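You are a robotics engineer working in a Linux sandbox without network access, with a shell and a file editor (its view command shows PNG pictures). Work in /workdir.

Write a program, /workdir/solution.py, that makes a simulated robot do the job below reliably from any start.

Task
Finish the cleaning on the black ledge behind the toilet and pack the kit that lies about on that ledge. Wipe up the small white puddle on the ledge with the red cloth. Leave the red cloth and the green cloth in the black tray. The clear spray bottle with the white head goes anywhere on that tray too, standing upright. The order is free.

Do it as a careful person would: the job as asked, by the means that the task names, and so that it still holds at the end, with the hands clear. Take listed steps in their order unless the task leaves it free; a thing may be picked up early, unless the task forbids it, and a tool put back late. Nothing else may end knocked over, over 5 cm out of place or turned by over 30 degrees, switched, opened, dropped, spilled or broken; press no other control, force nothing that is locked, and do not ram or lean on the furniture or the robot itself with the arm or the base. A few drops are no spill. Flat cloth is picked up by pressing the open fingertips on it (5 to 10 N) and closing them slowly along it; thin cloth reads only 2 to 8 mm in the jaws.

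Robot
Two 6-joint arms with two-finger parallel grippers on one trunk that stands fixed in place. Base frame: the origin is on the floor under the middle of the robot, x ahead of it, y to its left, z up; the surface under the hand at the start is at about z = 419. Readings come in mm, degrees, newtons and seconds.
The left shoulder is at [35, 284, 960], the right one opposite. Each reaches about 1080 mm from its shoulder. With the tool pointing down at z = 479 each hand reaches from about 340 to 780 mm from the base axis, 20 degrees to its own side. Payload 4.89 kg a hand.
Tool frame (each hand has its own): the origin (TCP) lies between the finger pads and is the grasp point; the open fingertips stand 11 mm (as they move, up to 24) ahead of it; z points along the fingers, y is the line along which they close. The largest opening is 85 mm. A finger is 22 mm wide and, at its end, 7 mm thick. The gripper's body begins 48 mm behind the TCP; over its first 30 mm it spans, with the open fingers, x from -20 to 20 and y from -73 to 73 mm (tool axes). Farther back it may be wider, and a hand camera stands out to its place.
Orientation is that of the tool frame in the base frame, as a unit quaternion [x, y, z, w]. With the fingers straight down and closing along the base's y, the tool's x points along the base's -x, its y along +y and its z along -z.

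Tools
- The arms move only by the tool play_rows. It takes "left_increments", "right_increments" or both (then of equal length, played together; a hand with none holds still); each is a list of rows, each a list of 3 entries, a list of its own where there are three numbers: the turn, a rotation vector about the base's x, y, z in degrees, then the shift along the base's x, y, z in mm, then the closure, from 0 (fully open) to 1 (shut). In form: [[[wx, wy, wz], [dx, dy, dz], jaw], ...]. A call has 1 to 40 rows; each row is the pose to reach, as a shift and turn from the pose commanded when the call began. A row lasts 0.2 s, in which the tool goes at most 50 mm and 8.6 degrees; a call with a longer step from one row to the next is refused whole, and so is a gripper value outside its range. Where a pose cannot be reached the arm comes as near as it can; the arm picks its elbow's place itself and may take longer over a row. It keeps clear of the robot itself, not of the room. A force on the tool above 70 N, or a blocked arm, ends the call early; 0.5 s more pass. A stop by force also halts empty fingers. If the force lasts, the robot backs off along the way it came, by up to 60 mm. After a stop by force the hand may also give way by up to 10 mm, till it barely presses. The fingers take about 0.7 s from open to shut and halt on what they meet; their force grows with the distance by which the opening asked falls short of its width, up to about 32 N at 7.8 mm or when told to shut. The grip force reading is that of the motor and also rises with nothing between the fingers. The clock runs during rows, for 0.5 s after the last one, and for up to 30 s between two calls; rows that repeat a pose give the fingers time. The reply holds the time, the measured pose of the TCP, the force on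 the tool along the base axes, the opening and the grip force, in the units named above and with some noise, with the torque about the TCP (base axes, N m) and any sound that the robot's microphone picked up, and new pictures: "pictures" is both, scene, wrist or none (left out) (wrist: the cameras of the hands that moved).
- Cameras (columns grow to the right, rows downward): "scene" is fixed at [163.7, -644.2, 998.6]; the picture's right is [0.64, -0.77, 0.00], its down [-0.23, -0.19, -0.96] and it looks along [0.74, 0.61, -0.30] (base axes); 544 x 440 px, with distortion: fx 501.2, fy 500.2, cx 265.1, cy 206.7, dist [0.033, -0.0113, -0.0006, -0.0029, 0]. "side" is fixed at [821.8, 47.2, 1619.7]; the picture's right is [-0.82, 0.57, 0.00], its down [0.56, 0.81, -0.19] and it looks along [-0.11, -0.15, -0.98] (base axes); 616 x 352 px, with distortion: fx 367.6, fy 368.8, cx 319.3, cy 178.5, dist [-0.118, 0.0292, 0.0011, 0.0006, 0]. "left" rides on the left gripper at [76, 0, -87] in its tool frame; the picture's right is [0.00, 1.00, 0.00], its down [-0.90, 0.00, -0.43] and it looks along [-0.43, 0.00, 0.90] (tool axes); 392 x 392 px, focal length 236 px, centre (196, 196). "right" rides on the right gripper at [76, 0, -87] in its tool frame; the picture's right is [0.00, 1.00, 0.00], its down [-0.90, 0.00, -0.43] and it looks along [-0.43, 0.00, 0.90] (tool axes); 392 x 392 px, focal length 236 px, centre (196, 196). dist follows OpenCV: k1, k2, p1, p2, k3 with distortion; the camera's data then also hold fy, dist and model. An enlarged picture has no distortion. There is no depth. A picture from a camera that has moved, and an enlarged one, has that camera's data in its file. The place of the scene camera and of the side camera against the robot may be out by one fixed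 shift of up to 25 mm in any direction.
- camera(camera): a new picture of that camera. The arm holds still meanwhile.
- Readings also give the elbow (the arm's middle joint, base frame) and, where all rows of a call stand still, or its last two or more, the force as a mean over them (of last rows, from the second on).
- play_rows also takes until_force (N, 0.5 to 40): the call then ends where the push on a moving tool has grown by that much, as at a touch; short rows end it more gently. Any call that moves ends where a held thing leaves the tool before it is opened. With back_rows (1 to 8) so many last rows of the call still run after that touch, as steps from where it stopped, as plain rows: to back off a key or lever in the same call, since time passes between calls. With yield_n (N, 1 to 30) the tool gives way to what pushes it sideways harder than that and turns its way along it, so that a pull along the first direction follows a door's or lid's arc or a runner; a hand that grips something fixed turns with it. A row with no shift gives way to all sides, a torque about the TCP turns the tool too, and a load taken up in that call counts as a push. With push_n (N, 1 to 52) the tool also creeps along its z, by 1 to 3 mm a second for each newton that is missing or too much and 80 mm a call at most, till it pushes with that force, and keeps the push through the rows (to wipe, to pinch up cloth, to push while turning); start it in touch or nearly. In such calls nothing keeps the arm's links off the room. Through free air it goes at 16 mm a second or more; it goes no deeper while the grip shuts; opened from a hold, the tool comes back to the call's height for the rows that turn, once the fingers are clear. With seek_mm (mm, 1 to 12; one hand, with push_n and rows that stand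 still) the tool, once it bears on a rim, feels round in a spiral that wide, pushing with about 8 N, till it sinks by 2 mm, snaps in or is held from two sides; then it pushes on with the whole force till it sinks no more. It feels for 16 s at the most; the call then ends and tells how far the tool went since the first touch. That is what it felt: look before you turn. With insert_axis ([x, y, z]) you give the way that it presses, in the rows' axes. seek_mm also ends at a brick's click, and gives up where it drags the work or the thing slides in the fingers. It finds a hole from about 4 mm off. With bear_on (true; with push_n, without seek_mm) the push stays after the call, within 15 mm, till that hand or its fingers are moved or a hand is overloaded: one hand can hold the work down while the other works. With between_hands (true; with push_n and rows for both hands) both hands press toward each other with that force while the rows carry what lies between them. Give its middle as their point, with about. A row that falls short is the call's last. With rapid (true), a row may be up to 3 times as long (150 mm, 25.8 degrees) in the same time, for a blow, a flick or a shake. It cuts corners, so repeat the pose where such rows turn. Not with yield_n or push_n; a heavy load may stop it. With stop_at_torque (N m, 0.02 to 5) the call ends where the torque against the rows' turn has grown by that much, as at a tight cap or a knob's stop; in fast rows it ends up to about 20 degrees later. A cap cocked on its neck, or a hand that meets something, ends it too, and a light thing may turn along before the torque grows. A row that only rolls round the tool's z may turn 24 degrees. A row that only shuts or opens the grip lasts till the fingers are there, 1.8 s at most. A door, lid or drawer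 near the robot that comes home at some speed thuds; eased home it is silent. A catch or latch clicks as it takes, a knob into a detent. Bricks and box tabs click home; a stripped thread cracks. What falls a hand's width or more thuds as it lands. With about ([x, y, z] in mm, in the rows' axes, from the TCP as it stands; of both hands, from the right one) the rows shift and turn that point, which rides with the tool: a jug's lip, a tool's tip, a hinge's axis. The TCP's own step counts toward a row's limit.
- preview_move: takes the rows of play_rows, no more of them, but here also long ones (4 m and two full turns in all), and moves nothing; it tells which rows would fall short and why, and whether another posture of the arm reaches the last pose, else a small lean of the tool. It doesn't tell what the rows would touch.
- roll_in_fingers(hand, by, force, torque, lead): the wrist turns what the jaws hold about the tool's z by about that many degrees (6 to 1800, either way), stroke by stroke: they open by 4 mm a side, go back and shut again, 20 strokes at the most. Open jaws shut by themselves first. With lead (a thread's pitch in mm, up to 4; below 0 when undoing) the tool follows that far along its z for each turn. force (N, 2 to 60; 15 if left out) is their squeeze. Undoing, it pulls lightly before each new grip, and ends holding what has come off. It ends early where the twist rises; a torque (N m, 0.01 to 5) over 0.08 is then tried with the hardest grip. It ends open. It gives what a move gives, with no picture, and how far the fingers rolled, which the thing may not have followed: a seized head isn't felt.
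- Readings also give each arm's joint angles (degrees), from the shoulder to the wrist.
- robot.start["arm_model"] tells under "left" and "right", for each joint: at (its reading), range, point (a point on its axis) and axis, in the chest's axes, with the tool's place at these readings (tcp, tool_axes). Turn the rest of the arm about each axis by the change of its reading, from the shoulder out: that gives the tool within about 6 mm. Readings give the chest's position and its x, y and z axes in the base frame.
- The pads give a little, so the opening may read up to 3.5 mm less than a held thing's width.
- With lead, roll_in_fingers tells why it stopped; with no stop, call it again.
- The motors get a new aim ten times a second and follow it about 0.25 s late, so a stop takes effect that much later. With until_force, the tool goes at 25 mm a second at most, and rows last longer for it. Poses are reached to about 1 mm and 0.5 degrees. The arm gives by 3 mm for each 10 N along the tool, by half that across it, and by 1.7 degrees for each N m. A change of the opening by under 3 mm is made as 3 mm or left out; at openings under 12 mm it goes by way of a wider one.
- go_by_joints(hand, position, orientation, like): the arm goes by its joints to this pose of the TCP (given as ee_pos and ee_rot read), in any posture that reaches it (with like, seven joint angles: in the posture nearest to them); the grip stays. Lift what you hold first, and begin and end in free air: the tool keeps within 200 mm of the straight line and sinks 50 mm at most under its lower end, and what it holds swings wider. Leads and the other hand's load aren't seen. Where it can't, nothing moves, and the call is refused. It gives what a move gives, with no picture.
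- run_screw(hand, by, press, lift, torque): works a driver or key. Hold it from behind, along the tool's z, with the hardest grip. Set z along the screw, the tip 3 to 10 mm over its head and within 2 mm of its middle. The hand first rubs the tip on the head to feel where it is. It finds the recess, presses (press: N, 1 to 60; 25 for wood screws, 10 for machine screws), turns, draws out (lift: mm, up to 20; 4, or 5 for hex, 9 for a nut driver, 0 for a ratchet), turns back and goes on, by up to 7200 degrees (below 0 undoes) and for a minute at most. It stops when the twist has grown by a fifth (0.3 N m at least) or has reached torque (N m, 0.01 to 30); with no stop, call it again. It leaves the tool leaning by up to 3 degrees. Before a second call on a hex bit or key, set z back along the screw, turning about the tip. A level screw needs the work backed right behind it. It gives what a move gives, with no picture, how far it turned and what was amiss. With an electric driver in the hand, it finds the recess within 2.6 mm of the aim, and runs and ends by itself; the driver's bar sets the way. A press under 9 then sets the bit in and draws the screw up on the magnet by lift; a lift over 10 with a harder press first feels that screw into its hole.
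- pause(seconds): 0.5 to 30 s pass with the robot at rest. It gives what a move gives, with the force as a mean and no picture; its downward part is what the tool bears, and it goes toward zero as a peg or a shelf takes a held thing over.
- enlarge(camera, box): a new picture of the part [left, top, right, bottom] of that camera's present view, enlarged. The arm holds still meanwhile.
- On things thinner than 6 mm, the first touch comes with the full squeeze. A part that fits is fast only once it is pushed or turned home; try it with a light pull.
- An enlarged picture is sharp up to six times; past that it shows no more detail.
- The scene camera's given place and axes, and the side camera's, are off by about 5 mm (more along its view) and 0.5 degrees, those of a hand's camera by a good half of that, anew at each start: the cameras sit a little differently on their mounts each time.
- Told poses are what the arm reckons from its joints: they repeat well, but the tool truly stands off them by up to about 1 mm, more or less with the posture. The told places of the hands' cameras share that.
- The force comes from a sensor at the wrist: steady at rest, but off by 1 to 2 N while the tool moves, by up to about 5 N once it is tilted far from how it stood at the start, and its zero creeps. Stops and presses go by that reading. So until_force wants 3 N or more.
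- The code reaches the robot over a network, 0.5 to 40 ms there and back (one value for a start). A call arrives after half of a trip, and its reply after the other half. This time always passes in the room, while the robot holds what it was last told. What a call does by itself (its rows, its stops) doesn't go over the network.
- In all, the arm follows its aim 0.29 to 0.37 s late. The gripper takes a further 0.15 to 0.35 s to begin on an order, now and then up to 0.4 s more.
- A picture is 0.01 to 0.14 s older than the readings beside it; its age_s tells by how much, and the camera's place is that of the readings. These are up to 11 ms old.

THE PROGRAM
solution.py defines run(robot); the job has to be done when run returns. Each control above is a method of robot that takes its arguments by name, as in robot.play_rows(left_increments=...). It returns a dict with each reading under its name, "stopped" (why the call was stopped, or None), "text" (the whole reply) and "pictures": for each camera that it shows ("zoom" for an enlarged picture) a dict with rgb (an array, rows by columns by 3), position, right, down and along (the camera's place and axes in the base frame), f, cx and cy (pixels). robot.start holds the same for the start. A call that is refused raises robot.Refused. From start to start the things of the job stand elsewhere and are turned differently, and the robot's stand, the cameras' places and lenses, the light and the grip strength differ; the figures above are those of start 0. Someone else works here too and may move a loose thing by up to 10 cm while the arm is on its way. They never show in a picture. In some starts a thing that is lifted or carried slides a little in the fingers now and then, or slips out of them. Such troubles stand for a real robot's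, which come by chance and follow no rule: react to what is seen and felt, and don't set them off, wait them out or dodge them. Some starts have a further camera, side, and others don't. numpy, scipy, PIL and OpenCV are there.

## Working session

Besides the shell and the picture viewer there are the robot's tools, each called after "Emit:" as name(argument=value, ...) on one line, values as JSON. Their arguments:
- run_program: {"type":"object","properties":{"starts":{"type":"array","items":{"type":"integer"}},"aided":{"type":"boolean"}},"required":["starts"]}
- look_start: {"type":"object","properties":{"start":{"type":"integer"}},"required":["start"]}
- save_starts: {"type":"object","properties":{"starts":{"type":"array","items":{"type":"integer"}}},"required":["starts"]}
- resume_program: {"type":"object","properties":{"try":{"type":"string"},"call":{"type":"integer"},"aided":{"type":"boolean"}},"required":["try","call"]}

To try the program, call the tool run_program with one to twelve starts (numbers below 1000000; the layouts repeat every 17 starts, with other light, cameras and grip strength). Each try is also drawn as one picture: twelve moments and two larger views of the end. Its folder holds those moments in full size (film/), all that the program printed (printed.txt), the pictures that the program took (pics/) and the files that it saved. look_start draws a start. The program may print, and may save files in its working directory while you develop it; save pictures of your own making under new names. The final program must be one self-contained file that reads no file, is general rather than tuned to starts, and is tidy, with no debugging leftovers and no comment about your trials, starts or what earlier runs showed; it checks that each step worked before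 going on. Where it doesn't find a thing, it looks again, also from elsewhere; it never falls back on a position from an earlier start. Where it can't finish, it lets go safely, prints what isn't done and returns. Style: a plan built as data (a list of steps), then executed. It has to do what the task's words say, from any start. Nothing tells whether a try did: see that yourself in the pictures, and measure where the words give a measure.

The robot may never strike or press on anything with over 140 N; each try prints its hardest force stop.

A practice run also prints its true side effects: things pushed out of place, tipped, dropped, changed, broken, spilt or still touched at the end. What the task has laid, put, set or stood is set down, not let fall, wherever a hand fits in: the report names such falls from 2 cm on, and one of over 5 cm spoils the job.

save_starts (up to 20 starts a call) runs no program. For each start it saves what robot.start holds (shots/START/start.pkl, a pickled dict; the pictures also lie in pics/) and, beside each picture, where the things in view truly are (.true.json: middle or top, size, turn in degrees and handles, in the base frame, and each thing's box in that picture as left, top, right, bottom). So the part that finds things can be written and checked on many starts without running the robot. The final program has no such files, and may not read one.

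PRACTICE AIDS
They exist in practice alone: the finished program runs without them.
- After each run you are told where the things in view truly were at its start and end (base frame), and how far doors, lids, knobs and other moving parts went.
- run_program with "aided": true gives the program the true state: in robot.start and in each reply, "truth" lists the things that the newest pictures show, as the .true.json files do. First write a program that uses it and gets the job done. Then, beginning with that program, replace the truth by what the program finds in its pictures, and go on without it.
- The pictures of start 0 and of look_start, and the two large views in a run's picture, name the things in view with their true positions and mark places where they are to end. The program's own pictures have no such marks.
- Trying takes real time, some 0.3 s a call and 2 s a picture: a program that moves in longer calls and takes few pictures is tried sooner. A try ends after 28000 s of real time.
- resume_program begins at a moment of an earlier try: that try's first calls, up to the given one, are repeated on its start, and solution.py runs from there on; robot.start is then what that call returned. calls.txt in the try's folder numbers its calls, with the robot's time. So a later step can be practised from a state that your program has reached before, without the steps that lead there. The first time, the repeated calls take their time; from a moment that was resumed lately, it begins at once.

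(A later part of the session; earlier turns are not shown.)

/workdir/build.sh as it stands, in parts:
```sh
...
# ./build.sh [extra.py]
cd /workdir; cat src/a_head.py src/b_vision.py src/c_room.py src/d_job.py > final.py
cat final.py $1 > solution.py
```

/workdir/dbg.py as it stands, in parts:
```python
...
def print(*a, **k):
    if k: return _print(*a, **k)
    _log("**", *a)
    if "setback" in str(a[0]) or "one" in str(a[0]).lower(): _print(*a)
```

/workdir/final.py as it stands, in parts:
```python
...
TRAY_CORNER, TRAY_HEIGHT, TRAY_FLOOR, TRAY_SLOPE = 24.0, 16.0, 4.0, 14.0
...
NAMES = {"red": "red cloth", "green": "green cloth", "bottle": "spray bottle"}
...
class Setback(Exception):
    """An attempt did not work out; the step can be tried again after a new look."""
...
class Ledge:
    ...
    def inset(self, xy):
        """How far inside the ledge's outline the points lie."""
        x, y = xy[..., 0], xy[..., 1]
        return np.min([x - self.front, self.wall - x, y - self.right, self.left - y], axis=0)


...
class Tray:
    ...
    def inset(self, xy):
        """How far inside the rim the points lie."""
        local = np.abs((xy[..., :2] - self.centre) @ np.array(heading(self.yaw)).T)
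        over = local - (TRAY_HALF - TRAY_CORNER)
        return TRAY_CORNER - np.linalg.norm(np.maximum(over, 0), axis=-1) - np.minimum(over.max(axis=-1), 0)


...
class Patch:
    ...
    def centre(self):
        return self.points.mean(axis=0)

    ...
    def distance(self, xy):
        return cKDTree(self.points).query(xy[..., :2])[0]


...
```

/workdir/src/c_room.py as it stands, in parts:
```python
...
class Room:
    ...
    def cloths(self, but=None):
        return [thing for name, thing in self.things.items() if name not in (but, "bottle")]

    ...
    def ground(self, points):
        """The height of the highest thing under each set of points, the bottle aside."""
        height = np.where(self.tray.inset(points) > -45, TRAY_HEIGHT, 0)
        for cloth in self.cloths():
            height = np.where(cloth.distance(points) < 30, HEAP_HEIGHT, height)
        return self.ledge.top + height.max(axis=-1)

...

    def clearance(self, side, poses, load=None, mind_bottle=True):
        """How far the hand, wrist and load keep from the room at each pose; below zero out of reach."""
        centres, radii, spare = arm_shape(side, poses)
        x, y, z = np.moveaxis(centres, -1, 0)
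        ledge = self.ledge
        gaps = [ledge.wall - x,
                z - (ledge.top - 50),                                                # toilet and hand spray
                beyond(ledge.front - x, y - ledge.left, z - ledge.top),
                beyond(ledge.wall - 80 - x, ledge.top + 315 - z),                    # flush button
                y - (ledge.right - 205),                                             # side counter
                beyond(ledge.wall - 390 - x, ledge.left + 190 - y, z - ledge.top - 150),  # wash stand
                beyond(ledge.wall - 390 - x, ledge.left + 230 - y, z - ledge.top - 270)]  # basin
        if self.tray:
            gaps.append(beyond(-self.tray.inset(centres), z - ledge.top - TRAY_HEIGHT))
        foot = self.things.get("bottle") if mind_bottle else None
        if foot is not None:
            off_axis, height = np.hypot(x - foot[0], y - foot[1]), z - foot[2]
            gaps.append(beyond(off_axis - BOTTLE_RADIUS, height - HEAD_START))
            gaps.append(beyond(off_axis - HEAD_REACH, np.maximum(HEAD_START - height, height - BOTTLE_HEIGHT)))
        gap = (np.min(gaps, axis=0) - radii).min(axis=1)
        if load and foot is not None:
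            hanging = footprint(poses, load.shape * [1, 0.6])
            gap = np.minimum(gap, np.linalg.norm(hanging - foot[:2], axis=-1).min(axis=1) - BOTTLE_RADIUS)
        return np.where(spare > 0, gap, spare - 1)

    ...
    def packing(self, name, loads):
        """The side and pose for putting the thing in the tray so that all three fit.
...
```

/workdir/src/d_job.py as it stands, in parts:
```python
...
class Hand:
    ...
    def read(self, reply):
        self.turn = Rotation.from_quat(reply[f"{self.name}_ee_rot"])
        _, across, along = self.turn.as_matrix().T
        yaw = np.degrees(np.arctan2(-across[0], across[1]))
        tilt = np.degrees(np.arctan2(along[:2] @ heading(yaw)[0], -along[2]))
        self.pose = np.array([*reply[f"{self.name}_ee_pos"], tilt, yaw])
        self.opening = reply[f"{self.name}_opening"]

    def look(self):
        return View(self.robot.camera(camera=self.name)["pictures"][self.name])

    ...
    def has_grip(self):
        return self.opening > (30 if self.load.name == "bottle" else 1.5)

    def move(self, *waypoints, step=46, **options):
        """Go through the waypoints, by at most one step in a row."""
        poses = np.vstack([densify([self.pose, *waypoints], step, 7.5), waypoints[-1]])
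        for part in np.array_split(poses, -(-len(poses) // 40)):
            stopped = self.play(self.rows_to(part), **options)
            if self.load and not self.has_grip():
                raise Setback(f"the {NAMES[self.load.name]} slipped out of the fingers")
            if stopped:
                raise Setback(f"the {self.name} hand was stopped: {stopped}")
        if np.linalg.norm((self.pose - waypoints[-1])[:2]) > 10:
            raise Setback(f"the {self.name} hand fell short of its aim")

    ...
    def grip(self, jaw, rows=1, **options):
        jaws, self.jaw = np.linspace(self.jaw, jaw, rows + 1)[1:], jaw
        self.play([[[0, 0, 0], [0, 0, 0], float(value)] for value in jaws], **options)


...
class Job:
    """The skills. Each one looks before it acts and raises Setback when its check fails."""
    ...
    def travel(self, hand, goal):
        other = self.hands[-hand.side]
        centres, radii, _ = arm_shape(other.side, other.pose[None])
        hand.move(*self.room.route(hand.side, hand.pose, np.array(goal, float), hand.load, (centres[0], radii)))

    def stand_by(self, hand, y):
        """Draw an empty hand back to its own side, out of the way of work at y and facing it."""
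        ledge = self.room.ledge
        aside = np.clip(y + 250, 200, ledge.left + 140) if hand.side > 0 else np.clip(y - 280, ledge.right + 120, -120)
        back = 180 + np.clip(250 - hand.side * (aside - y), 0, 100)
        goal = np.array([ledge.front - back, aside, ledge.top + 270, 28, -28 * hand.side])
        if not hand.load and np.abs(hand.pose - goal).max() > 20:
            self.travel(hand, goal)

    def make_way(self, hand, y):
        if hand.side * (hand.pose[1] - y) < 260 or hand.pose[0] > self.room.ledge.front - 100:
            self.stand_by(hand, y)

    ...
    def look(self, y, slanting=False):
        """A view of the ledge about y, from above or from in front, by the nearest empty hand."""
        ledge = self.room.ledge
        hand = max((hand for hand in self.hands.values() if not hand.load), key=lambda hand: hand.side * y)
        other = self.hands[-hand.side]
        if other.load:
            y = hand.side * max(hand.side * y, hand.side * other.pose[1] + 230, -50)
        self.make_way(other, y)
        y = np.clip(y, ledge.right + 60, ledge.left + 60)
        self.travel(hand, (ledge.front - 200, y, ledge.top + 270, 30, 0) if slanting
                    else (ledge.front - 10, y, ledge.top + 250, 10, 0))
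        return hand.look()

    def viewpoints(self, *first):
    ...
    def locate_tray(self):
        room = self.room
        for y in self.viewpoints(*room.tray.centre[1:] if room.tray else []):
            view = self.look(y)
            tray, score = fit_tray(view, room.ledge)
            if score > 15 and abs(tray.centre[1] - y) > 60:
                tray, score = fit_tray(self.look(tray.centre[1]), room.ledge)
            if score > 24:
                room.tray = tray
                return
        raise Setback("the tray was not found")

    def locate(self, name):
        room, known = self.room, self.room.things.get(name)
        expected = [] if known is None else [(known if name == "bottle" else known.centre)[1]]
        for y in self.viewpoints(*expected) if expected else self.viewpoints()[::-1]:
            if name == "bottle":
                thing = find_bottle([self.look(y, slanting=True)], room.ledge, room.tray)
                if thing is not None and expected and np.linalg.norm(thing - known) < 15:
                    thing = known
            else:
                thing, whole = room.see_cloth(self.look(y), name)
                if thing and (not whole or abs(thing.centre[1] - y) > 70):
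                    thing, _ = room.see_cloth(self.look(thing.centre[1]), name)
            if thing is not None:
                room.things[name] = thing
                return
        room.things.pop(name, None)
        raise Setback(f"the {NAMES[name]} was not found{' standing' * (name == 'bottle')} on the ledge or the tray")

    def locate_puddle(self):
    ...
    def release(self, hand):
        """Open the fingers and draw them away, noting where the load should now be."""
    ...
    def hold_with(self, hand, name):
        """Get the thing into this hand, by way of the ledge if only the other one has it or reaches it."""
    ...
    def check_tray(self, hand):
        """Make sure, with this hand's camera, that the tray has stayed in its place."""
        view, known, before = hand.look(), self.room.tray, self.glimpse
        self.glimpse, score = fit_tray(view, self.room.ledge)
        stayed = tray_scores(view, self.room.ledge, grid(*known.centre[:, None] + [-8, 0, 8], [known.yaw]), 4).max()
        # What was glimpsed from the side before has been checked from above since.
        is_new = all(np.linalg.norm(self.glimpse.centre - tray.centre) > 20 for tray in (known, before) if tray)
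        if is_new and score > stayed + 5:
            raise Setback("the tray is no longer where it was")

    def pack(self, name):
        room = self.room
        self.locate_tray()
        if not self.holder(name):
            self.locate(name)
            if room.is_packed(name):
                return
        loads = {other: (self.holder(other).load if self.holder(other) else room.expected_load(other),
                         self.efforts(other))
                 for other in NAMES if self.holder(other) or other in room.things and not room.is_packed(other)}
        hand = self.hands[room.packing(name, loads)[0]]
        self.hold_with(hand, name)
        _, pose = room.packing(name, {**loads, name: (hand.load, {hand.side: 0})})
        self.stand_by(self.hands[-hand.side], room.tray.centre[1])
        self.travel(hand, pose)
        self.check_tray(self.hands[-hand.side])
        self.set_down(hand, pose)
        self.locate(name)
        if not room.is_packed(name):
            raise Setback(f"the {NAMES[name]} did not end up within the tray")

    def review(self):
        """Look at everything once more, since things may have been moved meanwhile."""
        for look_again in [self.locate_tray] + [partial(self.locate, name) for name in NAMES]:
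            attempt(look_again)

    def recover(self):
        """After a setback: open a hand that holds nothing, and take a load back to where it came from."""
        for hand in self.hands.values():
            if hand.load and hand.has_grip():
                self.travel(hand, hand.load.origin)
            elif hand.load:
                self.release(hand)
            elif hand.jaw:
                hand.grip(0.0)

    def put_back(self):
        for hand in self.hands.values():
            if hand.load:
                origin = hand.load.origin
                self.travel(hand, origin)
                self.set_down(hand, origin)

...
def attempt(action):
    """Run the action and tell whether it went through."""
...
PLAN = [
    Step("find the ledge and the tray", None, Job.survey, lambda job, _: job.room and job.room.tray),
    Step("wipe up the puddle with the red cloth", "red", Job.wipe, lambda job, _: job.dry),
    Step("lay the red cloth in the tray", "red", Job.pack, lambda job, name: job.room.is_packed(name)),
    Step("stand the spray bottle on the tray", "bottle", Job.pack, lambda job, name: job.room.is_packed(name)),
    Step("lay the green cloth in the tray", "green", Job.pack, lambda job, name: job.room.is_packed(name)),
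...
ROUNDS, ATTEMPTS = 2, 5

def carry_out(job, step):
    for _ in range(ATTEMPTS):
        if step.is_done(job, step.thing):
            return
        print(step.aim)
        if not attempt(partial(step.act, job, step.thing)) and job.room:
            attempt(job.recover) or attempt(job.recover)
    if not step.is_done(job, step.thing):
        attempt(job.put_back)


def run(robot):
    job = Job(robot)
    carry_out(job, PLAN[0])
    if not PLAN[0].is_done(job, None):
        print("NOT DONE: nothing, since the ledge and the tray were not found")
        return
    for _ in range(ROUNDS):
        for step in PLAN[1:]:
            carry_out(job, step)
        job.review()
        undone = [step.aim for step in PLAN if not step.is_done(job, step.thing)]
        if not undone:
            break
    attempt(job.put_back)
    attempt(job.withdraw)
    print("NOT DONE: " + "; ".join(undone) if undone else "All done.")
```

```bash
cd /workdir; python3 fake.py 2>&1 | cut -c1-420
```

```text
0 [ 0.  0. 24. 10.] sim 166 held 55 cpu 4.0 r-take red [ 845. -235.] y-0 t30 | wipe x-12 y-52..49 yaw-0 | r-put [843. -22.] y-0 t25 | l-take red [843. -32.] y8 t25 | l-put [846. 242.] y-8 t25 | r-take bottle [ 870. -335.] y0 t60 | r-put [888.  97.] y8 t60 | r-take green [ 857. -464.] y-0 t25 | r-put [797. 156.] y-8 t25 []
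1 [ 0.  0. 19. 10.] sim 164 held 54 cpu 3.8 r-take red [ 845. -235.] y-0 t30 | wipe x-12 y-52..49 yaw-0 | r-put [833. -42.] y-0 t25 | l-take red [833. -52.] y8 t30 | l-put [828. 218.] y-8 t25 | r-take bottle [ 870. -335.] y0 t60 | r-put [866. 101.] y16 t60 | r-take green [ 857. -464.] y-0 t25 | r-put [773. 124.] y-8 t25 []
2 [ 0.  4. 28.  0.] sim 149 held 46 cpu 3.1 r-take red [ 845. -235.] y-0 t30 | wipe x-12 y-52..49 yaw-0 | r-put [814. 139.] y-8 t30 | l-take bottle [ 870. -335.] y-40 t60 | l-put [887. 230.] y8 t60 | r-take green [ 857. -464.] y-0 t25 | r-put [778. 219.] y-0 t30 []
3 [ 0.  0. 17. 30.] sim 205 held 62 cpu 4.7 r-take red [ 845. -235.] y-0 t30 | wipe x-12 y-52..49 yaw16 | r-put [833. -82.] y-0 t30 | l-take red [833. -84.] y8 t30 | l-put [857. 216.] y-0 t25 | r-take bottle [ 870. -335.] y0 t60 | r-put [827. -90.] y0 t60 | l-take bottle [827. -90.] y-0 t60 | l-put [877. 108.] y-0 t60 | r-take green [ 857. -464.] y-0 t25 | r-put [841. -90.] y-0 t30 | l-take green [833. -90.] y-0 t30 
4 [ 2.  0. 31. 10.] sim 168 held 54 cpu 3.8 r-take red [ 845. -235.] y-0 t30 | wipe x-12 y-52..41 yaw0 | r-put [755.  90.] y40 t25 | r-take bottle [ 870. -335.] y-0 t60 | r-put [850.  34.] y16 t60 | r-take green [ 857. -464.] y-0 t25 | r-put [ 841. -120.] y-0 t25 | l-take green [ 833. -120.] y0 t25 | l-put [834. 161.] y-16 t25 []
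5 [ 0.  4. 21.  0.] sim 149 held 46 cpu 3.2 r-take red [ 845. -235.] y-0 t30 | wipe x-12 y-52..49 yaw-0 | r-put [820. 118.] y-8 t25 | l-take bottle [ 870. -335.] y-40 t60 | l-put [895. 218.] y0 t60 | r-take green [ 857. -464.] y-0 t25 | r-put [785. 208.] y-0 t30 []
6 [ 0.  0. 19. 30.] sim 203 held 60 cpu 4.4 r-take red [ 845. -235.] y-0 t30 | wipe x-12 y-52..49 yaw16 | r-put [833. -82.] y-0 t30 | l-take red [833. -84.] y8 t30 | l-put [857.  73.] y-0 t25 | r-take bottle [ 870. -335.] y0 t60 | r-put [827. -90.] y0 t60 | l-take bottle [827. -90.] y-0 t60 | l-put [892. 165.] y-0 t60 | r-take green [ 857. -464.] y-0 t25 | r-put [ 841. -100.] y-0 t30 | l-take green [ 833. -100.] y-0 
7 [ 0.  3. 21. 10.] sim 162 held 52 cpu 4.2 r-take red [ 845. -235.] y-0 t30 | wipe x-12 y-52..41 yaw-0 | r-put [833. -72.] y-0 t25 | l-take red [833. -74.] y8 t30 | l-put [849. 185.] y-0 t25 | r-take bottle [ 870. -335.] y0 t60 | r-put [892.  37.] y8 t60 | r-take green [ 857. -464.] y-0 t25 | r-put [796.  88.] y-8 t25 []
8 [ 0.  0. 19. 10.] sim 161 held 52 cpu 4.2 r-take red [ 845. -235.] y-0 t30 | wipe x-12 y-52..32 yaw-0 | r-put [833. -92.] y-0 t25 | l-take red [833. -92.] y0 t30 | l-put [845. 171.] y-0 t25 | r-take bottle [ 870. -335.] y0 t60 | r-put [889.  21.] y0 t60 | r-take green [ 857. -464.] y-0 t25 | r-put [796.  68.] y-8 t25 []
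9 [ 0.  0. 19. 10.] sim 169 held 54 cpu 4.0 r-take red [ 845. -235.] y-0 t30 | wipe x-12 y-52..49 yaw-0 | r-put [843. -62.] y-0 t25 | l-take red [843. -72.] y8 t25 | l-put [838. 205.] y-16 t25 | r-take bottle [ 870. -335.] y0 t60 | r-put [860.  84.] y8 t60 | r-take green [ 857. -464.] y-0 t25 | r-put [770. 120.] y-16 t25 []
10 [ 0.  0. 17. 10.] sim 164 held 53 cpu 4.0 r-take red [ 845. -235.] y-0 t30 | wipe x-12 y-52..41 yaw-0 | r-put [833. -82.] y-0 t25 | l-take red [833. -92.] y8 t30 | l-put [845. 179.] y-8 t25 | r-take bottle [ 870. -335.] y0 t60 | r-put [883.  43.] y16 t60 | r-take green [ 857. -464.] y-0 t25 | r-put [791.  85.] y-8 t30 []
11 [ 3.  0. 43. 10.] sim 169 held 56 cpu 3.9 r-take red [ 845. -235.] y-0 t30 | wipe x-12 y-52..49 yaw0 | r-put [775.  99.] y32 t30 | r-take bottle [ 870. -335.] y0 t60 | r-put [867.  48.] y24 t60 | r-take green [ 857. -464.] y-0 t25 | r-put [ 841. -110.] y0 t25 | l-take green [ 833. -110.] y0 t25 | l-put [831. 164.] y8 t25 []
13 [ 0.  0. 24.  0.] sim 143 held 43 cpu 3.3 r-take red [ 845. -235.] y-0 t30 | wipe x-24 y-52..24 yaw-0 | r-put [800. 165.] y-0 t35 | r-take bottle [ 870. -335.] y0 t60 | r-put [862.  12.] y0 t60 | r-take green [ 857. -464.] y0 t25 | r-put [770.  61.] y-8 t25 []
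14 [ 0.  0. 19. 20.] sim 180 held 54 cpu 4.0 r-take red [ 845. -235.] y-0 t30 | wipe x-12 y-52..49 yaw8 | r-put [833. -82.] y-0 t30 | l-take red [825. -82.] y0 t30 | l-put [813. 186.] y8 t25 | r-take bottle [ 870. -335.] y0 t60 | r-put [827. -70.] y0 t60 | l-take bottle [827. -70.] y-0 t60 | l-put [886.  97.] y-0 t60 | r-take green [ 857. -464.] y-0 t25 | r-put [792.  75.] y8 t30 []
15 [ 0.  3. 29.  0.] sim 142 held 44 cpu 3.3 r-take red [ 845. -235.] y-0 t30 | wipe x-12 y-52..32 yaw-0 | r-put [848. 175.] y8 t30 | r-take bottle [ 870. -335.] y0 t60 | r-put [893.  29.] y0 t60 | r-take green [ 857. -464.] y-0 t25 | r-put [797.  90.] y-8 t25 []
16 [ 0.  0. 24. 30.] sim 205 held 60 cpu 4.9 r-take red [ 845. -235.] y-0 t30 | wipe x-24 y-52..41 yaw24 | r-put [ 833. -132.] y-0 t30 | l-take red [ 833. -134.] y8 t30 | l-put [836.  64.] y8 t25 | r-take bottle [ 870. -335.] y0 t60 | r-put [ 827. -140.] y0 t60 | l-take bottle [ 827. -140.] y-0 t60 | l-put [878. 201.] y-0 t60 | r-take green [ 857. -464.] y-0 t25 | r-put [ 841. -140.] y-0 t30 | l-take green [ 833. -14
mean/max outside red, green, overlap, 10*extra puts [0.3, 0.8, 23.3, 11.9] [ 3.  4. 43. 30.]
```

View /workdir/v/a.png

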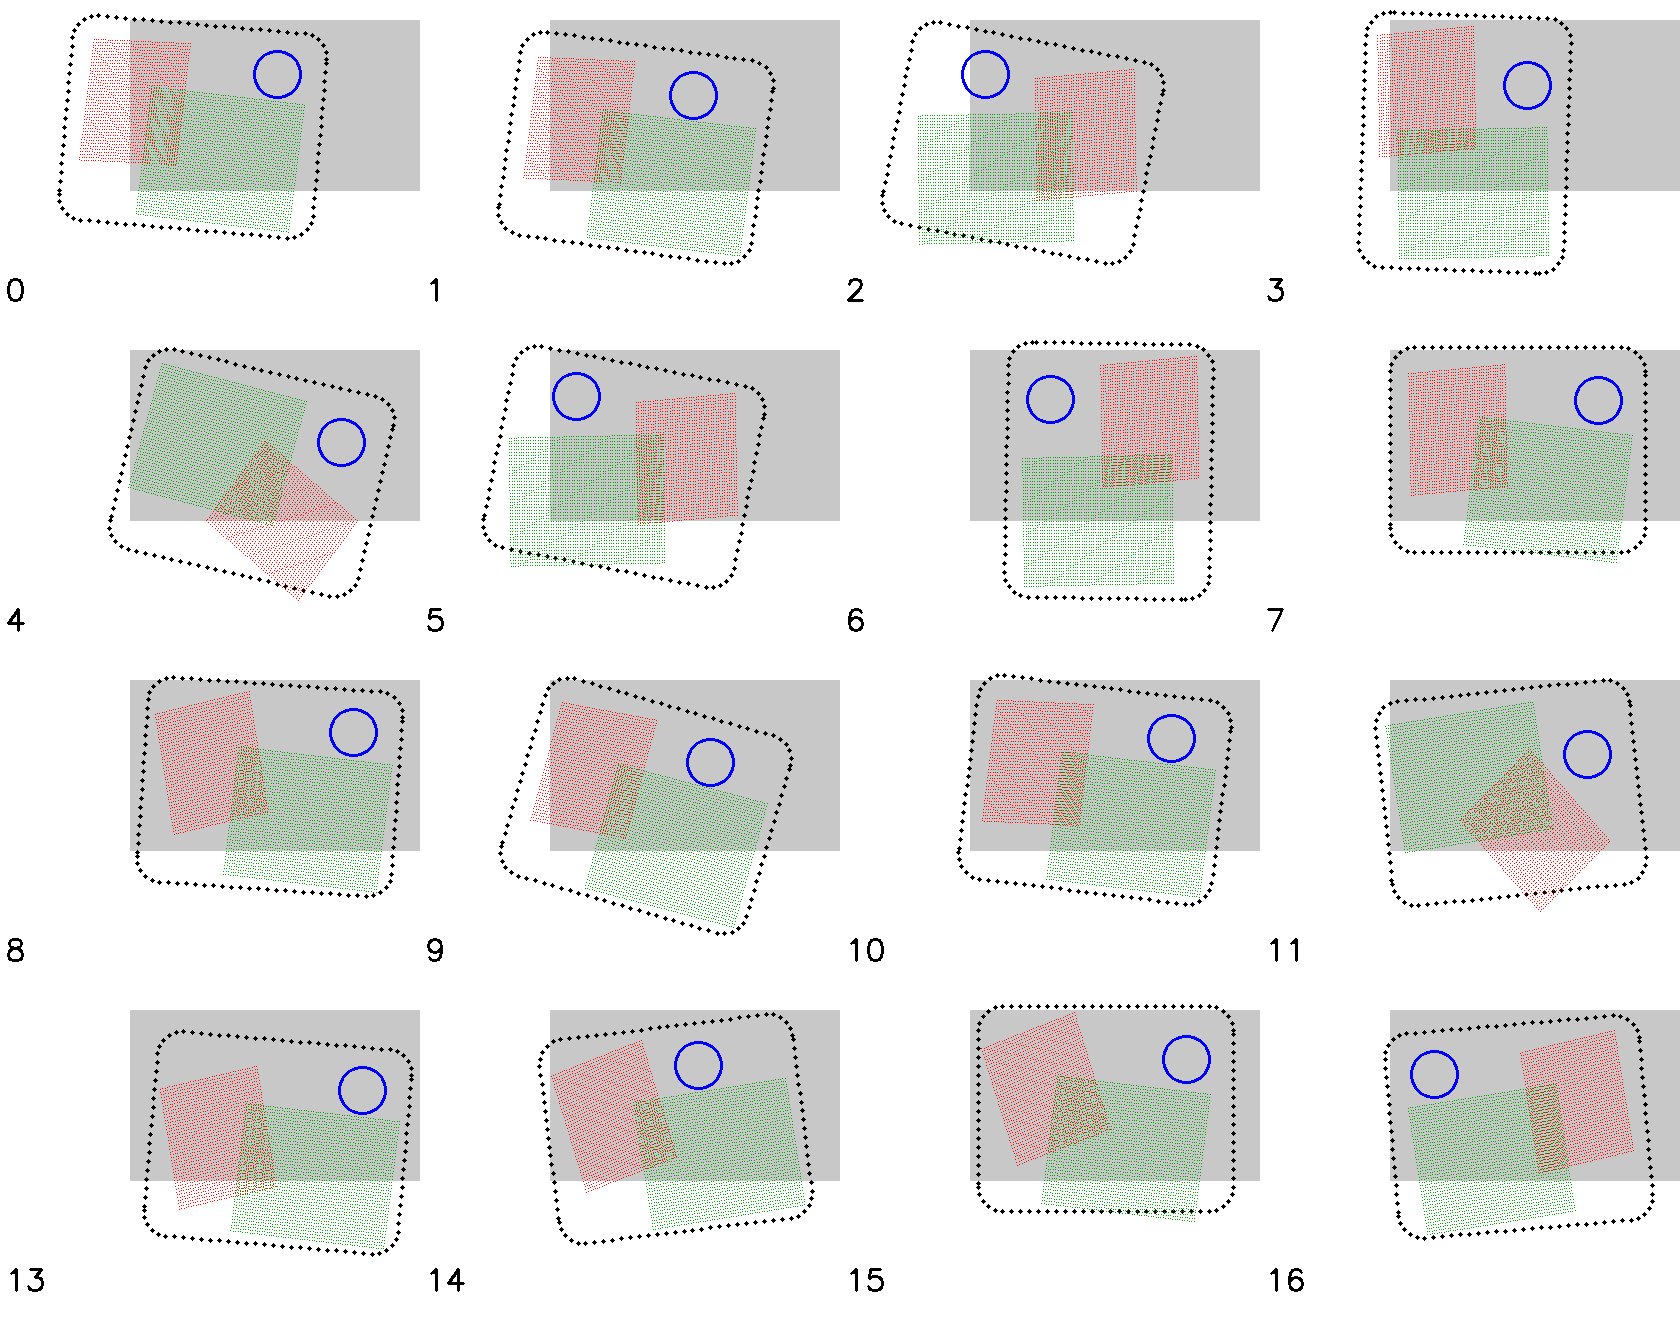

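```bash
cd /workdir; ls runs/009_start39 | head -60 | tr '\n' ' '; echo; cat runs/009_start39/printed.txt; for s in runs/008_* runs/009_*; do echo "$s"; python3 - "$s" <<'E'
import re,sys
L=open(sys.argv[1]+'/log.txt').read().split('\n')
def g(p): return [tuple(round(float(x)) for x in m.group(1).split()[:2]) for l in L for m in [re.search(p,l)] if m]
print('  tray',[t for t in g(r'fit_tray  Tray\(\[([^\]]*)\]')][:9])
print('  grn',g(r"find_cloth \['green'\] Patch\(c=\[([^\]]*)\]")[:5],' red',g(r"find_cloth \['red'\] Patch\(c=\[([^\]]*)\]")[:5])
print('  bot',g(r"find_bottle  \[([^\]]*)\]"))
E
done
```

```text
calls.txt film film.png log.txt p01_r_locate_ledge.pkl p01_r_locate_ledge.png p02_r_locate_ledge.pkl p02_r_locate_ledge.png p03_l_locate_tray.pkl p03_l_locate_tray.png p04_r_locate.pkl p04_r_locate.png p05_r_locate.pkl p05_r_locate.png p06_r_locate.pkl p06_r_locate.png p07_r_locate.pkl p07_r_locate.png p08_r_locate.pkl p08_r_locate.png p09_l_locate_puddle.pkl p09_l_locate_puddle.png p10_r_pinch.pkl p10_r_pinch.png p11_l_wipe.pkl p11_l_wipe.png p12_l_locate_tray.pkl p12_l_locate_tray.png p13_l_check_tray.pkl p13_l_check_tray.png p14_l_locate.pkl p14_l_locate.png p15_l_locate_tray.pkl p15_l_locate_tray.png p16_r_locate.pkl p16_r_locate.png p17_r_clasp.pkl p17_r_clasp.png p18_r_clasp.pkl p18_r_clasp.png p19_l_check_tray.pkl p19_l_check_tray.png p20_l_locate.pkl p20_l_locate.png p21_l_locate_tray.pkl p21_l_locate_tray.png p22_r_locate.pkl p22_r_locate.png p23_r_pinch.pkl p23_r_pinch.png p24_l_check_tray.pkl p24_l_check_tray.png p25_l_locate.pkl p25_l_locate.png p26_l_locate_tray.pkl p26_l_locate_tray.png p27_l_locate.pkl p27_l_locate.png p28_l_locate.pkl p28_l_locate.png 
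All done.
runs/008_start34
  tray [(840, 182), (840, 182), (848, 174), (841, 182), (850, 173), (841, 182), (850, 177), (840, 182)]
  grn [(865, -459), (865, -460), (866, -461), (809, 149), (809, 149)]  red [(858, -242), (861, -241), (861, -241), (862, -242), (868, 216)]
  bot [(870, -334), (870, -334), (871, -334), (874, -334), (871, -334), (899, 110), (905, 108)]
runs/008_start37
  tray [(917, 273), (917, 274), (915, 260), (917, 274), (916, 260), (917, 274), (915, 260), (916, 273)]
  grn [(960, -363), (960, -363), (961, -365), (951, 22), (953, 21)]  red [(955, -144), (958, -144), (958, -144), (956, -146), (951, 14)]
  bot [(966, -235), (965, -235), (967, -236), (968, -238), (970, -237), (917, 14), (918, 16), (916, 14), (920, 14), (973, 216), (973, 216)]
runs/008_start47
  tray [(913, 46), (912, 46), (914, 45), (913, 47), (915, 45), (913, 46), (914, 45), (913, 46)]
  grn [(962, -510), (962, -510), (961, -511), (903, 87), (902, 87)]  red [(955, -292), (958, -291), (959, -294), (955, -292), (944, 80)]
  bot [(972, -386), (966, -385), (970, -384), (970, -384), (969, -384), (963, -38), (964, -38)]
runs/008_start52
  tray [(870, 159), (870, 159), (869, 164), (870, 159), (861, 162), (870, 159), (869, 164), (871, 159)]
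  grn [(910, -456), (911, -456), (910, -458), (860, 137), (860, 137)]  red [(904, -238), (907, -237), (906, -237), (903, -238), (898, 112)]
  bot [(913, -333), (914, -332), (918, -330), (916, -331), (919, -331), (873, -26), (883, -32), (882, -30), (882, -31), (934, 230), (935, 231)]
runs/009_start36
  tray [(771, 241), (771, 240), (764, 237), (771, 241), (770, 242), (771, 241), (769, 243), (771, 241), (768, 244)]
  grn [(807, -409), (807, -409), (806, -412), (730, 210), (730, 210)]  red [(802, -192), (804, -191), (804, -191), (806, -193), (798, -184)]
  bot [(813, -286), (808, -284), (814, -282), (815, -286), (818, -284), (811, 150), (813, 150), (812, 150)]
runs/009_start38
  tray [(876, 222), (876, 221), (875, 225), (874, 221), (875, 220), (874, 221), (867, 222), (876, 222)]
  grn [(912, -358), (912, -358), (910, -359), (900, -15), (901, -20)]  red [(904, -140), (907, -140), (907, -140), (905, -141), (830, 195)]
  bot [(912, -236), (914, -234), (916, -230), (914, -233), (918, -232), (911, 130), (909, 130)]
runs/009_start39
  tray [(778, 220), (778, 219), (779, 219), (778, 220), (779, 219), (778, 219), (778, 220), (778, 220)]
  grn [(816, -408), (816, -408), (816, -410), (739, 239), (739, 239)]  red [(809, -192), (811, -190), (811, -190), (811, -191), (792, 152)]
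  bot [(829, -284), (821, -283), (823, -285), (824, -283), (821, -284), (844, 246), (853, 247)]
runs/009_start40
  tray [(918, 205), (918, 204), (921, 205), (918, 205), (920, 207), (919, 205), (920, 210), (918, 205)]
  grn [(962, -360), (962, -360), (961, -361), (870, 200), (870, 200)]  red [(956, -142), (958, -141), (958, -141), (956, -142), (953, 10)]
  bot [(978, -235), (967, -235), (970, -234), (969, -234), (970, -234), (924, 9), (928, 10), (927, 9), (929, 9), (990, 155), (992, 155)]
runs/009_start41
  tray [(896, 114), (895, 113), (894, 122), (896, 113), (895, 112), (895, 114), (895, 110), (895, 114), (896, 113)]
  grn [(917, -459), (917, -459), (919, -460), (868, 144), (868, 144)]  red [(907, -243), (913, -240), (913, -240), (915, -242), (908, -86)]
  bot [(925, -332), (925, -333), (929, -338), (929, -334), (924, -334), (924, 30), (924, 30), (924, 30)]
runs/009_start42
  tray [(881, 106), (880, 93), (877, 107), (881, 105), (876, 112), (880, 99), (877, 103), (880, 107)]
  grn [(909, -459), (909, -459), (907, -461), (838, 63), (838, 62)]  red [(902, -240), (905, -240), (905, -240), (901, -242), (890, 159)]
  bot [(910, -335), (910, -333), (913, -330), (912, -335), (916, -333), (928, 20), (932, 19)]
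runs/009_start43
  tray [(820, 199), (821, 200), (812, 199), (821, 200), (822, 194), (821, 199), (822, 194), (820, 200)]
  grn [(861, -408), (861, -408), (861, -410), (782, 162), (783, 162)]  red [(854, -190), (857, -190), (858, -190), (856, -191), (855, -16)]
  bot [(867, -282), (866, -282), (868, -281), (868, -283), (870, -283), (867, 134), (878, 134)]
runs/009_start44
  tray [(881, 169), (879, 170), (878, 178), (879, 170), (879, 173), (879, 170), (879, 174), (879, 170)]
  grn [(912, -403), (912, -403), (912, -406), (846, 130), (846, 129)]  red [(905, -186), (908, -184), (908, -184), (906, -187), (901, -37)]
  bot [(915, -278), (918, -276), (923, -280), (920, -279), (921, -279), (922, 82), (933, 82)]
runs/009_start45
  tray [(881, 220), (881, 219), (880, 217), (881, 220), (880, 217), (882, 220), (883, 224), (881, 220)]
  grn [(914, -361), (915, -361), (915, -363), (895, -12), (889, -18)]  red [(907, -145), (911, -142), (911, -143), (910, -144), (834, 187)]
  bot [(922, -236), (922, -236), (924, -239), (925, -237), (922, -237), (904, 136), (904, 135)]
runs/009_start46
  tray [(767, 206), (766, 207), (767, 205), (767, 207), (767, 203), (768, 207), (767, 205), (767, 206)]
  grn [(813, -411), (813, -411), (814, -412), (735, 157), (735, 156)]  red [(806, -193), (809, -192), (809, -192), (809, -193), (779, 270)]
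  bot [(818, -285), (818, -286), (821, -285), (822, -284), (821, -285), (835, 136), (840, 135)]
runs/009_start48
  tray [(927, 164), (926, 165), (928, 160), (926, 165), (928, 166), (925, 165), (926, 155), (927, 166)]
  grn [(964, -415), (963, -415), (965, -415), (899, 192), (898, 192)]  red [(958, -197), (960, -196), (960, -196), (960, -196), (958, 100)]
  bot [(970, -289), (970, -289), (969, -289), (972, -289), (970, -289), (933, -23), (931, -22), (933, -22), (932, -22), (980, 246), (990, 248)]
runs/009_start50
  tray [(929, 265), (929, 265), (926, 259), (928, 265), (927, 259), (929, 264), (927, 259), (929, 265), (928, 265)]
  grn [(963, -311), (963, -311), (963, -313), (948, 2), (943, -1)]  red [(956, -94), (959, -93), (960, -93), (960, -93), (958, 16)]
  bot [(967, -186), (966, -187), (970, -186), (972, -186), (971, -186), (927, 9), (926, 9), (924, 10), (924, 10), (983, 349), (982, 349), (982, 350)]
```

```bash
cd /workdir; for s in 39 50; do awk '/stand the spray/{f=1} /lay the green/{f=0} f' runs/009_start$s/log.txt | grep " t=" | cut -c8-150; echo; done; for s in runs/009_*; do awk '/stand the spray/{f=1} /lay the green/{f=0} f' $s/log.txt | grep -E "packing|feel_down" | tail -2 | cut -c8-125 | tr '\n' ' ' | sed 's/  */ /g; s/feel_down<set_down<pack//'; echo; done
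```

```text
#51 t=88.9 l travel<locate_tray<pack n=4 [719.3 219.1 836.1   9.9  -0.1] F=[-0.3, -0.5, 0.2] o=85.3  
#53 t=91.4 l travel<stand_by<make_way n=7 [549.1 200.5 856.7  28.3 -28.1] F=[-0.3, -0.1, -0.7] o=85.3  
#54 t=93.3 r travel<locate<pack n=6 [ 528.9 -285.   856.7   29.8   -0.1] F=[-0.3, 1.8, -0.8] o=85.3  
#56 t=96.4 r travel<clasp<take n=9 [ 716.8 -219.   756.6   60.2  -29.9] F=[-0.9, 3.4, -0.6] o=85.3  
#58 t=98.4 r travel<clasp<take n=6 [ 728.1 -285.2  736.3   59.7   -0.2] F=[-1.0, 3.8, -1.4] o=85.3  
#60 t=100.7 r clasp<take<hold_with n=7 [ 820.9 -283.4  681.5   60.3    0.4] F=[-1.0, 3.6, -1.5] o=85.3  
#61 t=103.4 r grip<clasp<take n=6 [ 820.7 -283.4  681.9   60.3    0.3] F=[-1.5, 3.2, -1.3] o=44.7  
#62 t=104.4 r take<hold_with<pack n=2 [ 821.1 -283.2  693.4   59.7   -0.3] F=[-0.8, 3.3, -3.1] o=44.7  
#63 t=107.0 l travel<stand_by<pack n=8 [514.  434.5 856.4  28.1 -27.7] F=[-1.1, -0.3, -1.0] o=85.3  
#64 t=113.3 r travel<pack<<module> n=28 [845.4 247.6 707.5  60.3  24. ] F=[-1.0, 2.9, -2.9] o=44.7  
#66 t=115.5 r feel_down<set_down<pack n=8 [845.4 247.8 685.7  60.4  23.9] F=[-1.1, 3.1, -1.1] o=44.7 stopped in row 7 (right hand): the force o
#67 t=118.3 r grip<release<set_down n=5 [845.5 247.8 686.   59.9  23.8] F=[-1.5, 2.9, -1.9] o=85.3  
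#68 t=120.2 r release<set_down<pack n=6 [757.8 209.  740.9  60.1  24. ] F=[-1.0, 3.4, -2.1] o=85.3  
#69 t=123.1 r travel<stand_by<make_way n=11 [ 548.7 -119.6  855.9   28.2   28. ] F=[-0.4, 1.3, -0.8] o=85.3  
#70 t=125.0 l travel<locate<pack n=6 [528.6 246.9 856.6  29.8  -0.1] F=[-1.1, 0.8, -0.4] o=85.3  

#69 t=118.6 l travel<locate_tray<pack n=3 [861.1 265.6 834.   10.1  -0. ] F=[-0.1, -0.1, -0.5] o=85.3  
#71 t=121.2 l travel<stand_by<make_way n=7 [690.7 199.3 854.6  27.9 -27.9] F=[0.3, -0.5, 0.7] o=85.3  
#72 t=123.1 r travel<locate<pack n=6 [ 671.7 -186.   854.5   30.1    0.4] F=[-0.3, -0.3, -0.8] o=85.3  
#74 t=126.3 r travel<clasp<take n=9 [ 853.4 -120.8  754.2   59.6  -30.1] F=[-1.6, -0.6, -2.2] o=85.3  
#76 t=128.6 r travel<clasp<take n=7 [ 875.8 -185.3  734.7   60.1    0.2] F=[-1.0, 0.1, -2.2] o=85.3  
#78 t=130.9 r clasp<take<hold_with n=7 [ 971.  -186.1  679.2   60.    -0.3] F=[-0.8, -0.5, -2.1] o=85.3  
#79 t=133.8 r grip<clasp<take n=6 [ 970.8 -186.   679.5   59.9   -0.3] F=[-1.1, -0.3, -1.7] o=44.4  
#80 t=134.9 r take<hold_with<pack n=2 [ 970.8 -185.9  691.3   59.9    0.3] F=[-0.4, -0.6, -3.8] o=44.4  
#81 t=136.3 l travel<stand_by<make_way n=3 [690.9 260.8 854.1  28.2 -27.8] F=[-1.5, -1.5, 0.7] o=85.3  
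#82 t=139.4 r travel<hold_with<pack n=12 [925.8  10.3 689.   60.4  -0.2] F=[-0.5, -0.5, -3.4] o=44.4  
#83 t=140.8 r feel_down<set_down<hold_with n=5 [925.9  10.3 679.3  60.4  -0.2] F=[-0.2, 0.0, -0.9] o=44.4 stopped in row 4 (right hand): the fo
#84 t=143.5 r grip<release<set_down n=5 [925.8  10.3 679.   60.3  -0.3] F=[-0.4, -0.2, -1.7] o=85.3  
#85 t=145.4 r release<set_down<hold_with n=6 [830.6  10.6 734.2  60.4  -0.1] F=[-0.4, -0.8, -2.4] o=85.3  
#86 t=148.1 r travel<stand_by<make_way n=10 [ 690.7 -269.4  854.1   27.9   28.2] F=[0.4, 0.0, -0.4] o=85.3  
#87 t=150.6 l travel<locate<hold_with n=9 [671.    9.6 854.3  30.1   0.2] F=[-0.3, -0.4, -0.2] o=85.3  
#89 t=153.4 l travel<clasp<take n=9 [813.5  75.6 754.4  59.8 -30.3] F=[-2.6, -2.7, 0.8] o=85.3  
#91 t=155.8 l travel<clasp<take n=8 [829.7   9.  734.7  59.9   0.2] F=[-1.2, -2.5, -0.4] o=85.3  
#93 t=158.2 l clasp<take<hold_with n=7 [924.5  10.7 679.3  59.9   0.2] F=[-1.0, -2.7, -0.1] o=85.3  
#94 t=161.2 l grip<clasp<take n=6 [924.3  10.7 679.3  60.    0.2] F=[-1.3, -3.5, 0.3] o=44.4  
#95 t=162.3 l take<hold_with<pack n=2 [924.2   9.8 691.2  60.   -0.4] F=[-0.8, -3.0, -1.2] o=44.4  
#96 t=164.4 r travel<stand_by<pack n=5 [ 691.4 -120.   854.7   28.    28.2] F=[-0.1, -0.7, -0.4] o=85.3  
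#97 t=168.9 l travel<pack<<module> n=19 [981.4 350.7 705.4  60.1   0.1] F=[-1.5, -3.3, -0.9] o=44.4  
#99 t=171.7 l feel_down<set_down<pack n=8 [981.5 350.6 683.6  60.1   0.1] F=[-0.9, -3.3, 0.1] o=44.4 stopped in row 7 (left hand): the force on
#100 t=174.3 l grip<release<set_down n=5 [981.5 350.6 683.6  60.1   0.1] F=[-1.4, -3.1, 0.3] o=85.3  
#101 t=176.3 l release<set_down<pack n=6 [885.6 350.1 738.8  60.3   0.1] F=[-0.2, -3.1, -0.4] o=85.3  
#102 t=178.4 l travel<locate<pack n=7 [671.  350.7 854.1  29.9   0.1] F=[0.3, -1.5, 0.1] o=85.3  

 packing ['bottle'] -1, [815.3 151.8 687.4 60. 0. ] #123 t=232.1 r  n=8 [815.4 152.2 687.7 59.9 -0.2] F=[-1.4, 0.6, 0.0] o=44.9 stopped in row 7 
 packing ['bottle'] -1, [905.8 132.3 687.8 60. 16. ] #67 t=109.6 r  n=8 [906.8 132.4 688.1 60.2 15.7] F=[-4.0, 3.2, 2.1] o=44.8 stopped in row 7 ( 
 packing ['bottle'] -1, [844.6 248.1 685.6 60. 24. ] #66 t=115.5 r  n=8 [845.4 247.8 685.7 60.4 23.9] F=[-1.1, 3.1, -1.1] o=44.7 stopped in row 7 
 packing ['bottle'] 1, [997.6 154.7 688.2 60. 0. ] #97 t=161.6 l  n=8 [997.5 155.2 688.5 60.2 0.2] F=[-0.1, 0.3, 1.5] o=45.2 stopped in row 7 ( 
 packing ['bottle'] -1, [925.7 33.1 682.1 60. 0. ] #81 t=137.8 r  n=8 [926.3 33.1 682.4 60.1 0.1] F=[-1.1, -2.1, 2.0] o=44.9 stopped in row 7 
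 packing ['bottle'] -1, [936.2 22. 689.3 60. 0. ] #65 t=110.3 r  n=8 [936.7 22.3 690. 60. -0.2] F=[3.9, -2.1, 1.3] o=44.9 stopped in row 7 ( 
 packing ['bottle'] -1, [864.6 134.9 687.2 60. 8. ] #83 t=142.9 r  n=8 [865.8 134.5 686.8 60.2 7.7] F=[0.5, -0.9, -1.4] o=44.5 stopped in row 7 
 packing ['bottle'] -1, [930.4 83.8 688.4 60. 16. ] #80 t=136.2 r  n=8 [930.8 84.1 688.7 59.8 16.4] F=[-6.0, -0.5, -0.8] o=44.4 stopped in row 7 
 packing ['bottle'] -1, [908.3 142. 683.5 60. 24. ] #69 t=117.0 r  n=8 [908.6 141.5 684. 60. 24. ] F=[5.1, -0.3, -0.7] o=44.9 stopped in row 7 
 packing ['bottle'] -1, [838.7 137.1 684.3 60. 0. ] #68 t=111.4 r  n=8 [838.7 136.8 686. 60.1 -0.3] F=[0.3, 0.4, 2.2] o=44.3 stopped in row 6 (r 
 packing ['bottle'] 1, [977.1 250.5 684.3 60. 0. ] #82 t=136.9 l  n=8 [977.7 251. 684. 60.1 0. ] F=[-1.9, 2.4, 1.3] o=44.7 stopped in row 7 ( 
 packing ['bottle'] 1, [980.8 349.9 683.4 60. 0. ] #99 t=171.7 l  n=8 [981.5 350.6 683.6 60.1 0.1] F=[-0.9, -3.3, 0.1] o=44.4 stopped in row 7 
```

```bash
cd /workdir; cp -r src src_009; python3 - <<'E'
import re
p='src/d_job.py'; s=open(p).read()
def rep(a,b):
    global s
    assert s.count(a)==1,(s.count(a),a); s=s.replace(a,b)
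rep('''        """Draw an empty hand back to its own side, out of the way of work at y and facing it."""
        ledge = self.room.ledge
''','''        """Draw an empty hand back to its own side, out of the other's way to work at y, and facing it."""
        ledge = self.room.ledge
        y = hand.side * max(hand.side * y, hand.side * self.hands[-hand.side].pose[1])
''')
rep('''        if other.load:
            y = hand.side * max(hand.side * y, hand.side * other.pose[1] + 230, -50)
        self.make_way(other, y)
''','''        if other.load:
            nearest = hand.side * max(hand.side * y, hand.side * other.pose[1] + 230, -50)
            if abs(nearest - y) > 150:
                self.put_back()
                return self.look(y, slanting)
            y = nearest
        self.make_way(other, y)
''')
rep('''            if score > 24:
                room.tray = tray
                return
''','''            if score > 24:
                room.tray = tray
                return
            if score > 15 and room.tray and np.linalg.norm(tray.centre - room.tray.centre) < 10:
                return
''')
rep('''        room.things.pop(name, None)
        raise Setback(f"the {NAMES[name]} was not found{' standing' * (name == 'bottle')} on the ledge or the tray")
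''','''        if not room.is_covered(name):
            room.things.pop(name, None)
            raise Setback(f"the {NAMES[name]} was not found{' standing' * (name == 'bottle')} on the ledge or the tray")
''')
rep('''        hand = self.hands[room.packing(name, loads)[0]]
        self.hold_with(hand, name)
        _, pose = room.packing(name, {**loads, name: (hand.load, {hand.side: 0})})
        self.stand_by(self.hands[-hand.side], room.tray.centre[1])
        self.travel(hand, pose)
        self.check_tray(self.hands[-hand.side])
''','''        side, _ = room.packing(name, loads)
        hand, other = self.hands[side], self.hands[-side]
        self.hold_with(hand, name)
        _, pose = room.packing(name, {**loads, name: (hand.load, {side: 0})})
        self.make_way(other, pose[1])
        self.travel(hand, pose)
        self.check_tray(other)
''')
rep('''        """Make sure, with this hand's camera, that the tray has stayed in its place."""
''','''        """Make sure, with this hand's camera, that the tray has stayed in its place."""
        self.stand_by(hand, self.room.tray.centre[1])
''')
rep('''        """After a setback: open a hand that holds nothing, and take a load back to where it came from."""
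        for hand in self.hands.values():
            if hand.load and hand.has_grip():
                self.travel(hand, hand.load.origin)
            elif hand.load:
                self.release(hand)
            elif hand.jaw:
                hand.grip(0.0)
''','''        """After a setback: take a load back to where it came from, and open a hand that has lost its load."""
        for hand in self.hands.values():
            if hand.still_holds():
                attempt(partial(self.travel, hand, hand.load.origin))
            if hand.load and not hand.still_holds():
                self.release(hand)
            elif hand.jaw and not hand.load:
                hand.grip(0.0)
''')
rep('''    def move(self, *waypoints, step=46, **options):''','''    def still_holds(self):
        """Whether there is a load in the fingers, once they have had time to close on nothing."""
        if self.load:
            self.grip(1.0, 4)
        return bool(self.load) and self.has_grip()

    def move(self, *waypoints, step=46, **options):''')
i=s.index('def carry_out')
s=s[:i]+'''def carry_out(job, step):
    """Try the step until it is done, a few times at most, and tell whether it is."""
    for _ in range(ATTEMPTS):
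        if step.is_done(job, step.thing):
            return True
        print(step.aim)
        if not attempt(partial(step.act, job, step.thing)):
            attempt(job.recover)
    attempt(job.put_back)
    return step.is_done(job, step.thing)


def run(robot):
    job, (survey, *work) = Job(robot), PLAN
    undone = PLAN
    if carry_out(job, survey):
        for _ in range(ROUNDS):
            for step in work:
                carry_out(job, step)
            job.review()
            undone = [step for step in work if not step.is_done(job, step.thing)]
            if not undone:
                break
        attempt(job.put_back)
        attempt(job.withdraw)
    print("NOT DONE: " + "; ".join(step.aim for step in undone) if undone else "All done.")
'''
open(p,'w').write(s)
p='src/c_room.py'; s=open(p).read()
rep('''    def clearance(self, side, poses, load=None, mind_bottle=True):''','''    def is_covered(self, name):
        """Whether this is a cloth that the other one has been laid over."""
        thing = self.things.get(name)
        return isinstance(thing, Patch) and any(np.mean(other.distance(thing.points) < 10) > 0.4
                                                for other in self.cloths(but=name))

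    def clearance(self, side, poses, load=None, mind_bottle=True):''')
rep('''        """The height of the highest thing under each set of points, the bottle aside."""
        height = np.where(self.tray.inset(points) > -45, TRAY_HEIGHT, 0)''','''        """The height to be cleared under each set of points, the bottle aside."""
        height = np.where(self.tray.inset(points) > -50, TRAY_HEIGHT + 6, 0)''')
open(p,'w').write(s)
E
Q=1 python3 fake.py; python3 fake.py 2 7 16 | cut -c1-600
```

```text
mean/max outside red, green, overlap, 10*extra puts [0.3, 0.8, 23.3, 11.9] [ 3.  4. 43. 30.]
2 [ 0.  4. 28.  0.] sim 150 held 47 cpu 3.0 r-take red [ 845. -235.] y-0 t30 | wipe x-12 y-52..49 yaw-0 | r-put [814. 139.] y-8 t30 | l-take bottle [ 870. -335.] y-40 t60 | l-put [887. 230.] y8 t60 | r-take green [ 857. -464.] y-0 t25 | r-put [778. 219.] y-0 t30 []
7 [ 0.  3. 21. 10.] sim 164 held 53 cpu 3.8 r-take red [ 845. -235.] y-0 t30 | wipe x-12 y-52..41 yaw-0 | r-put [833. -72.] y-0 t25 | l-take red [833. -74.] y8 t30 | l-put [849. 185.] y-0 t25 | r-take bottle [ 870. -335.] y0 t60 | r-put [892.  37.] y8 t60 | r-take green [ 857. -464.] y-0 t25 | r-put [796.  88.] y-8 t25 []
16 [ 0.  0. 24. 30.] sim 205 held 60 cpu 4.9 r-take red [ 845. -235.] y-0 t30 | wipe x-24 y-52..41 yaw24 | r-put [ 833. -132.] y-0 t30 | l-take red [ 833. -134.] y8 t30 | l-put [836.  64.] y8 t25 | r-take bottle [ 870. -335.] y0 t60 | r-put [ 827. -140.] y0 t60 | l-take bottle [ 827. -140.] y-0 t60 | l-put [878. 201.] y-0 t60 | r-take green [ 857. -464.] y-0 t25 | r-put [ 841. -140.] y-0 t30 | l-take green [ 833. -140.] y-0 t30 | l-put [779. 141.] y8 t25 []
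mean/max outside red, green, overlap, 10*extra puts [0.0, 2.2, 24.3, 13.3] [ 0.  4. 28. 30.]
```

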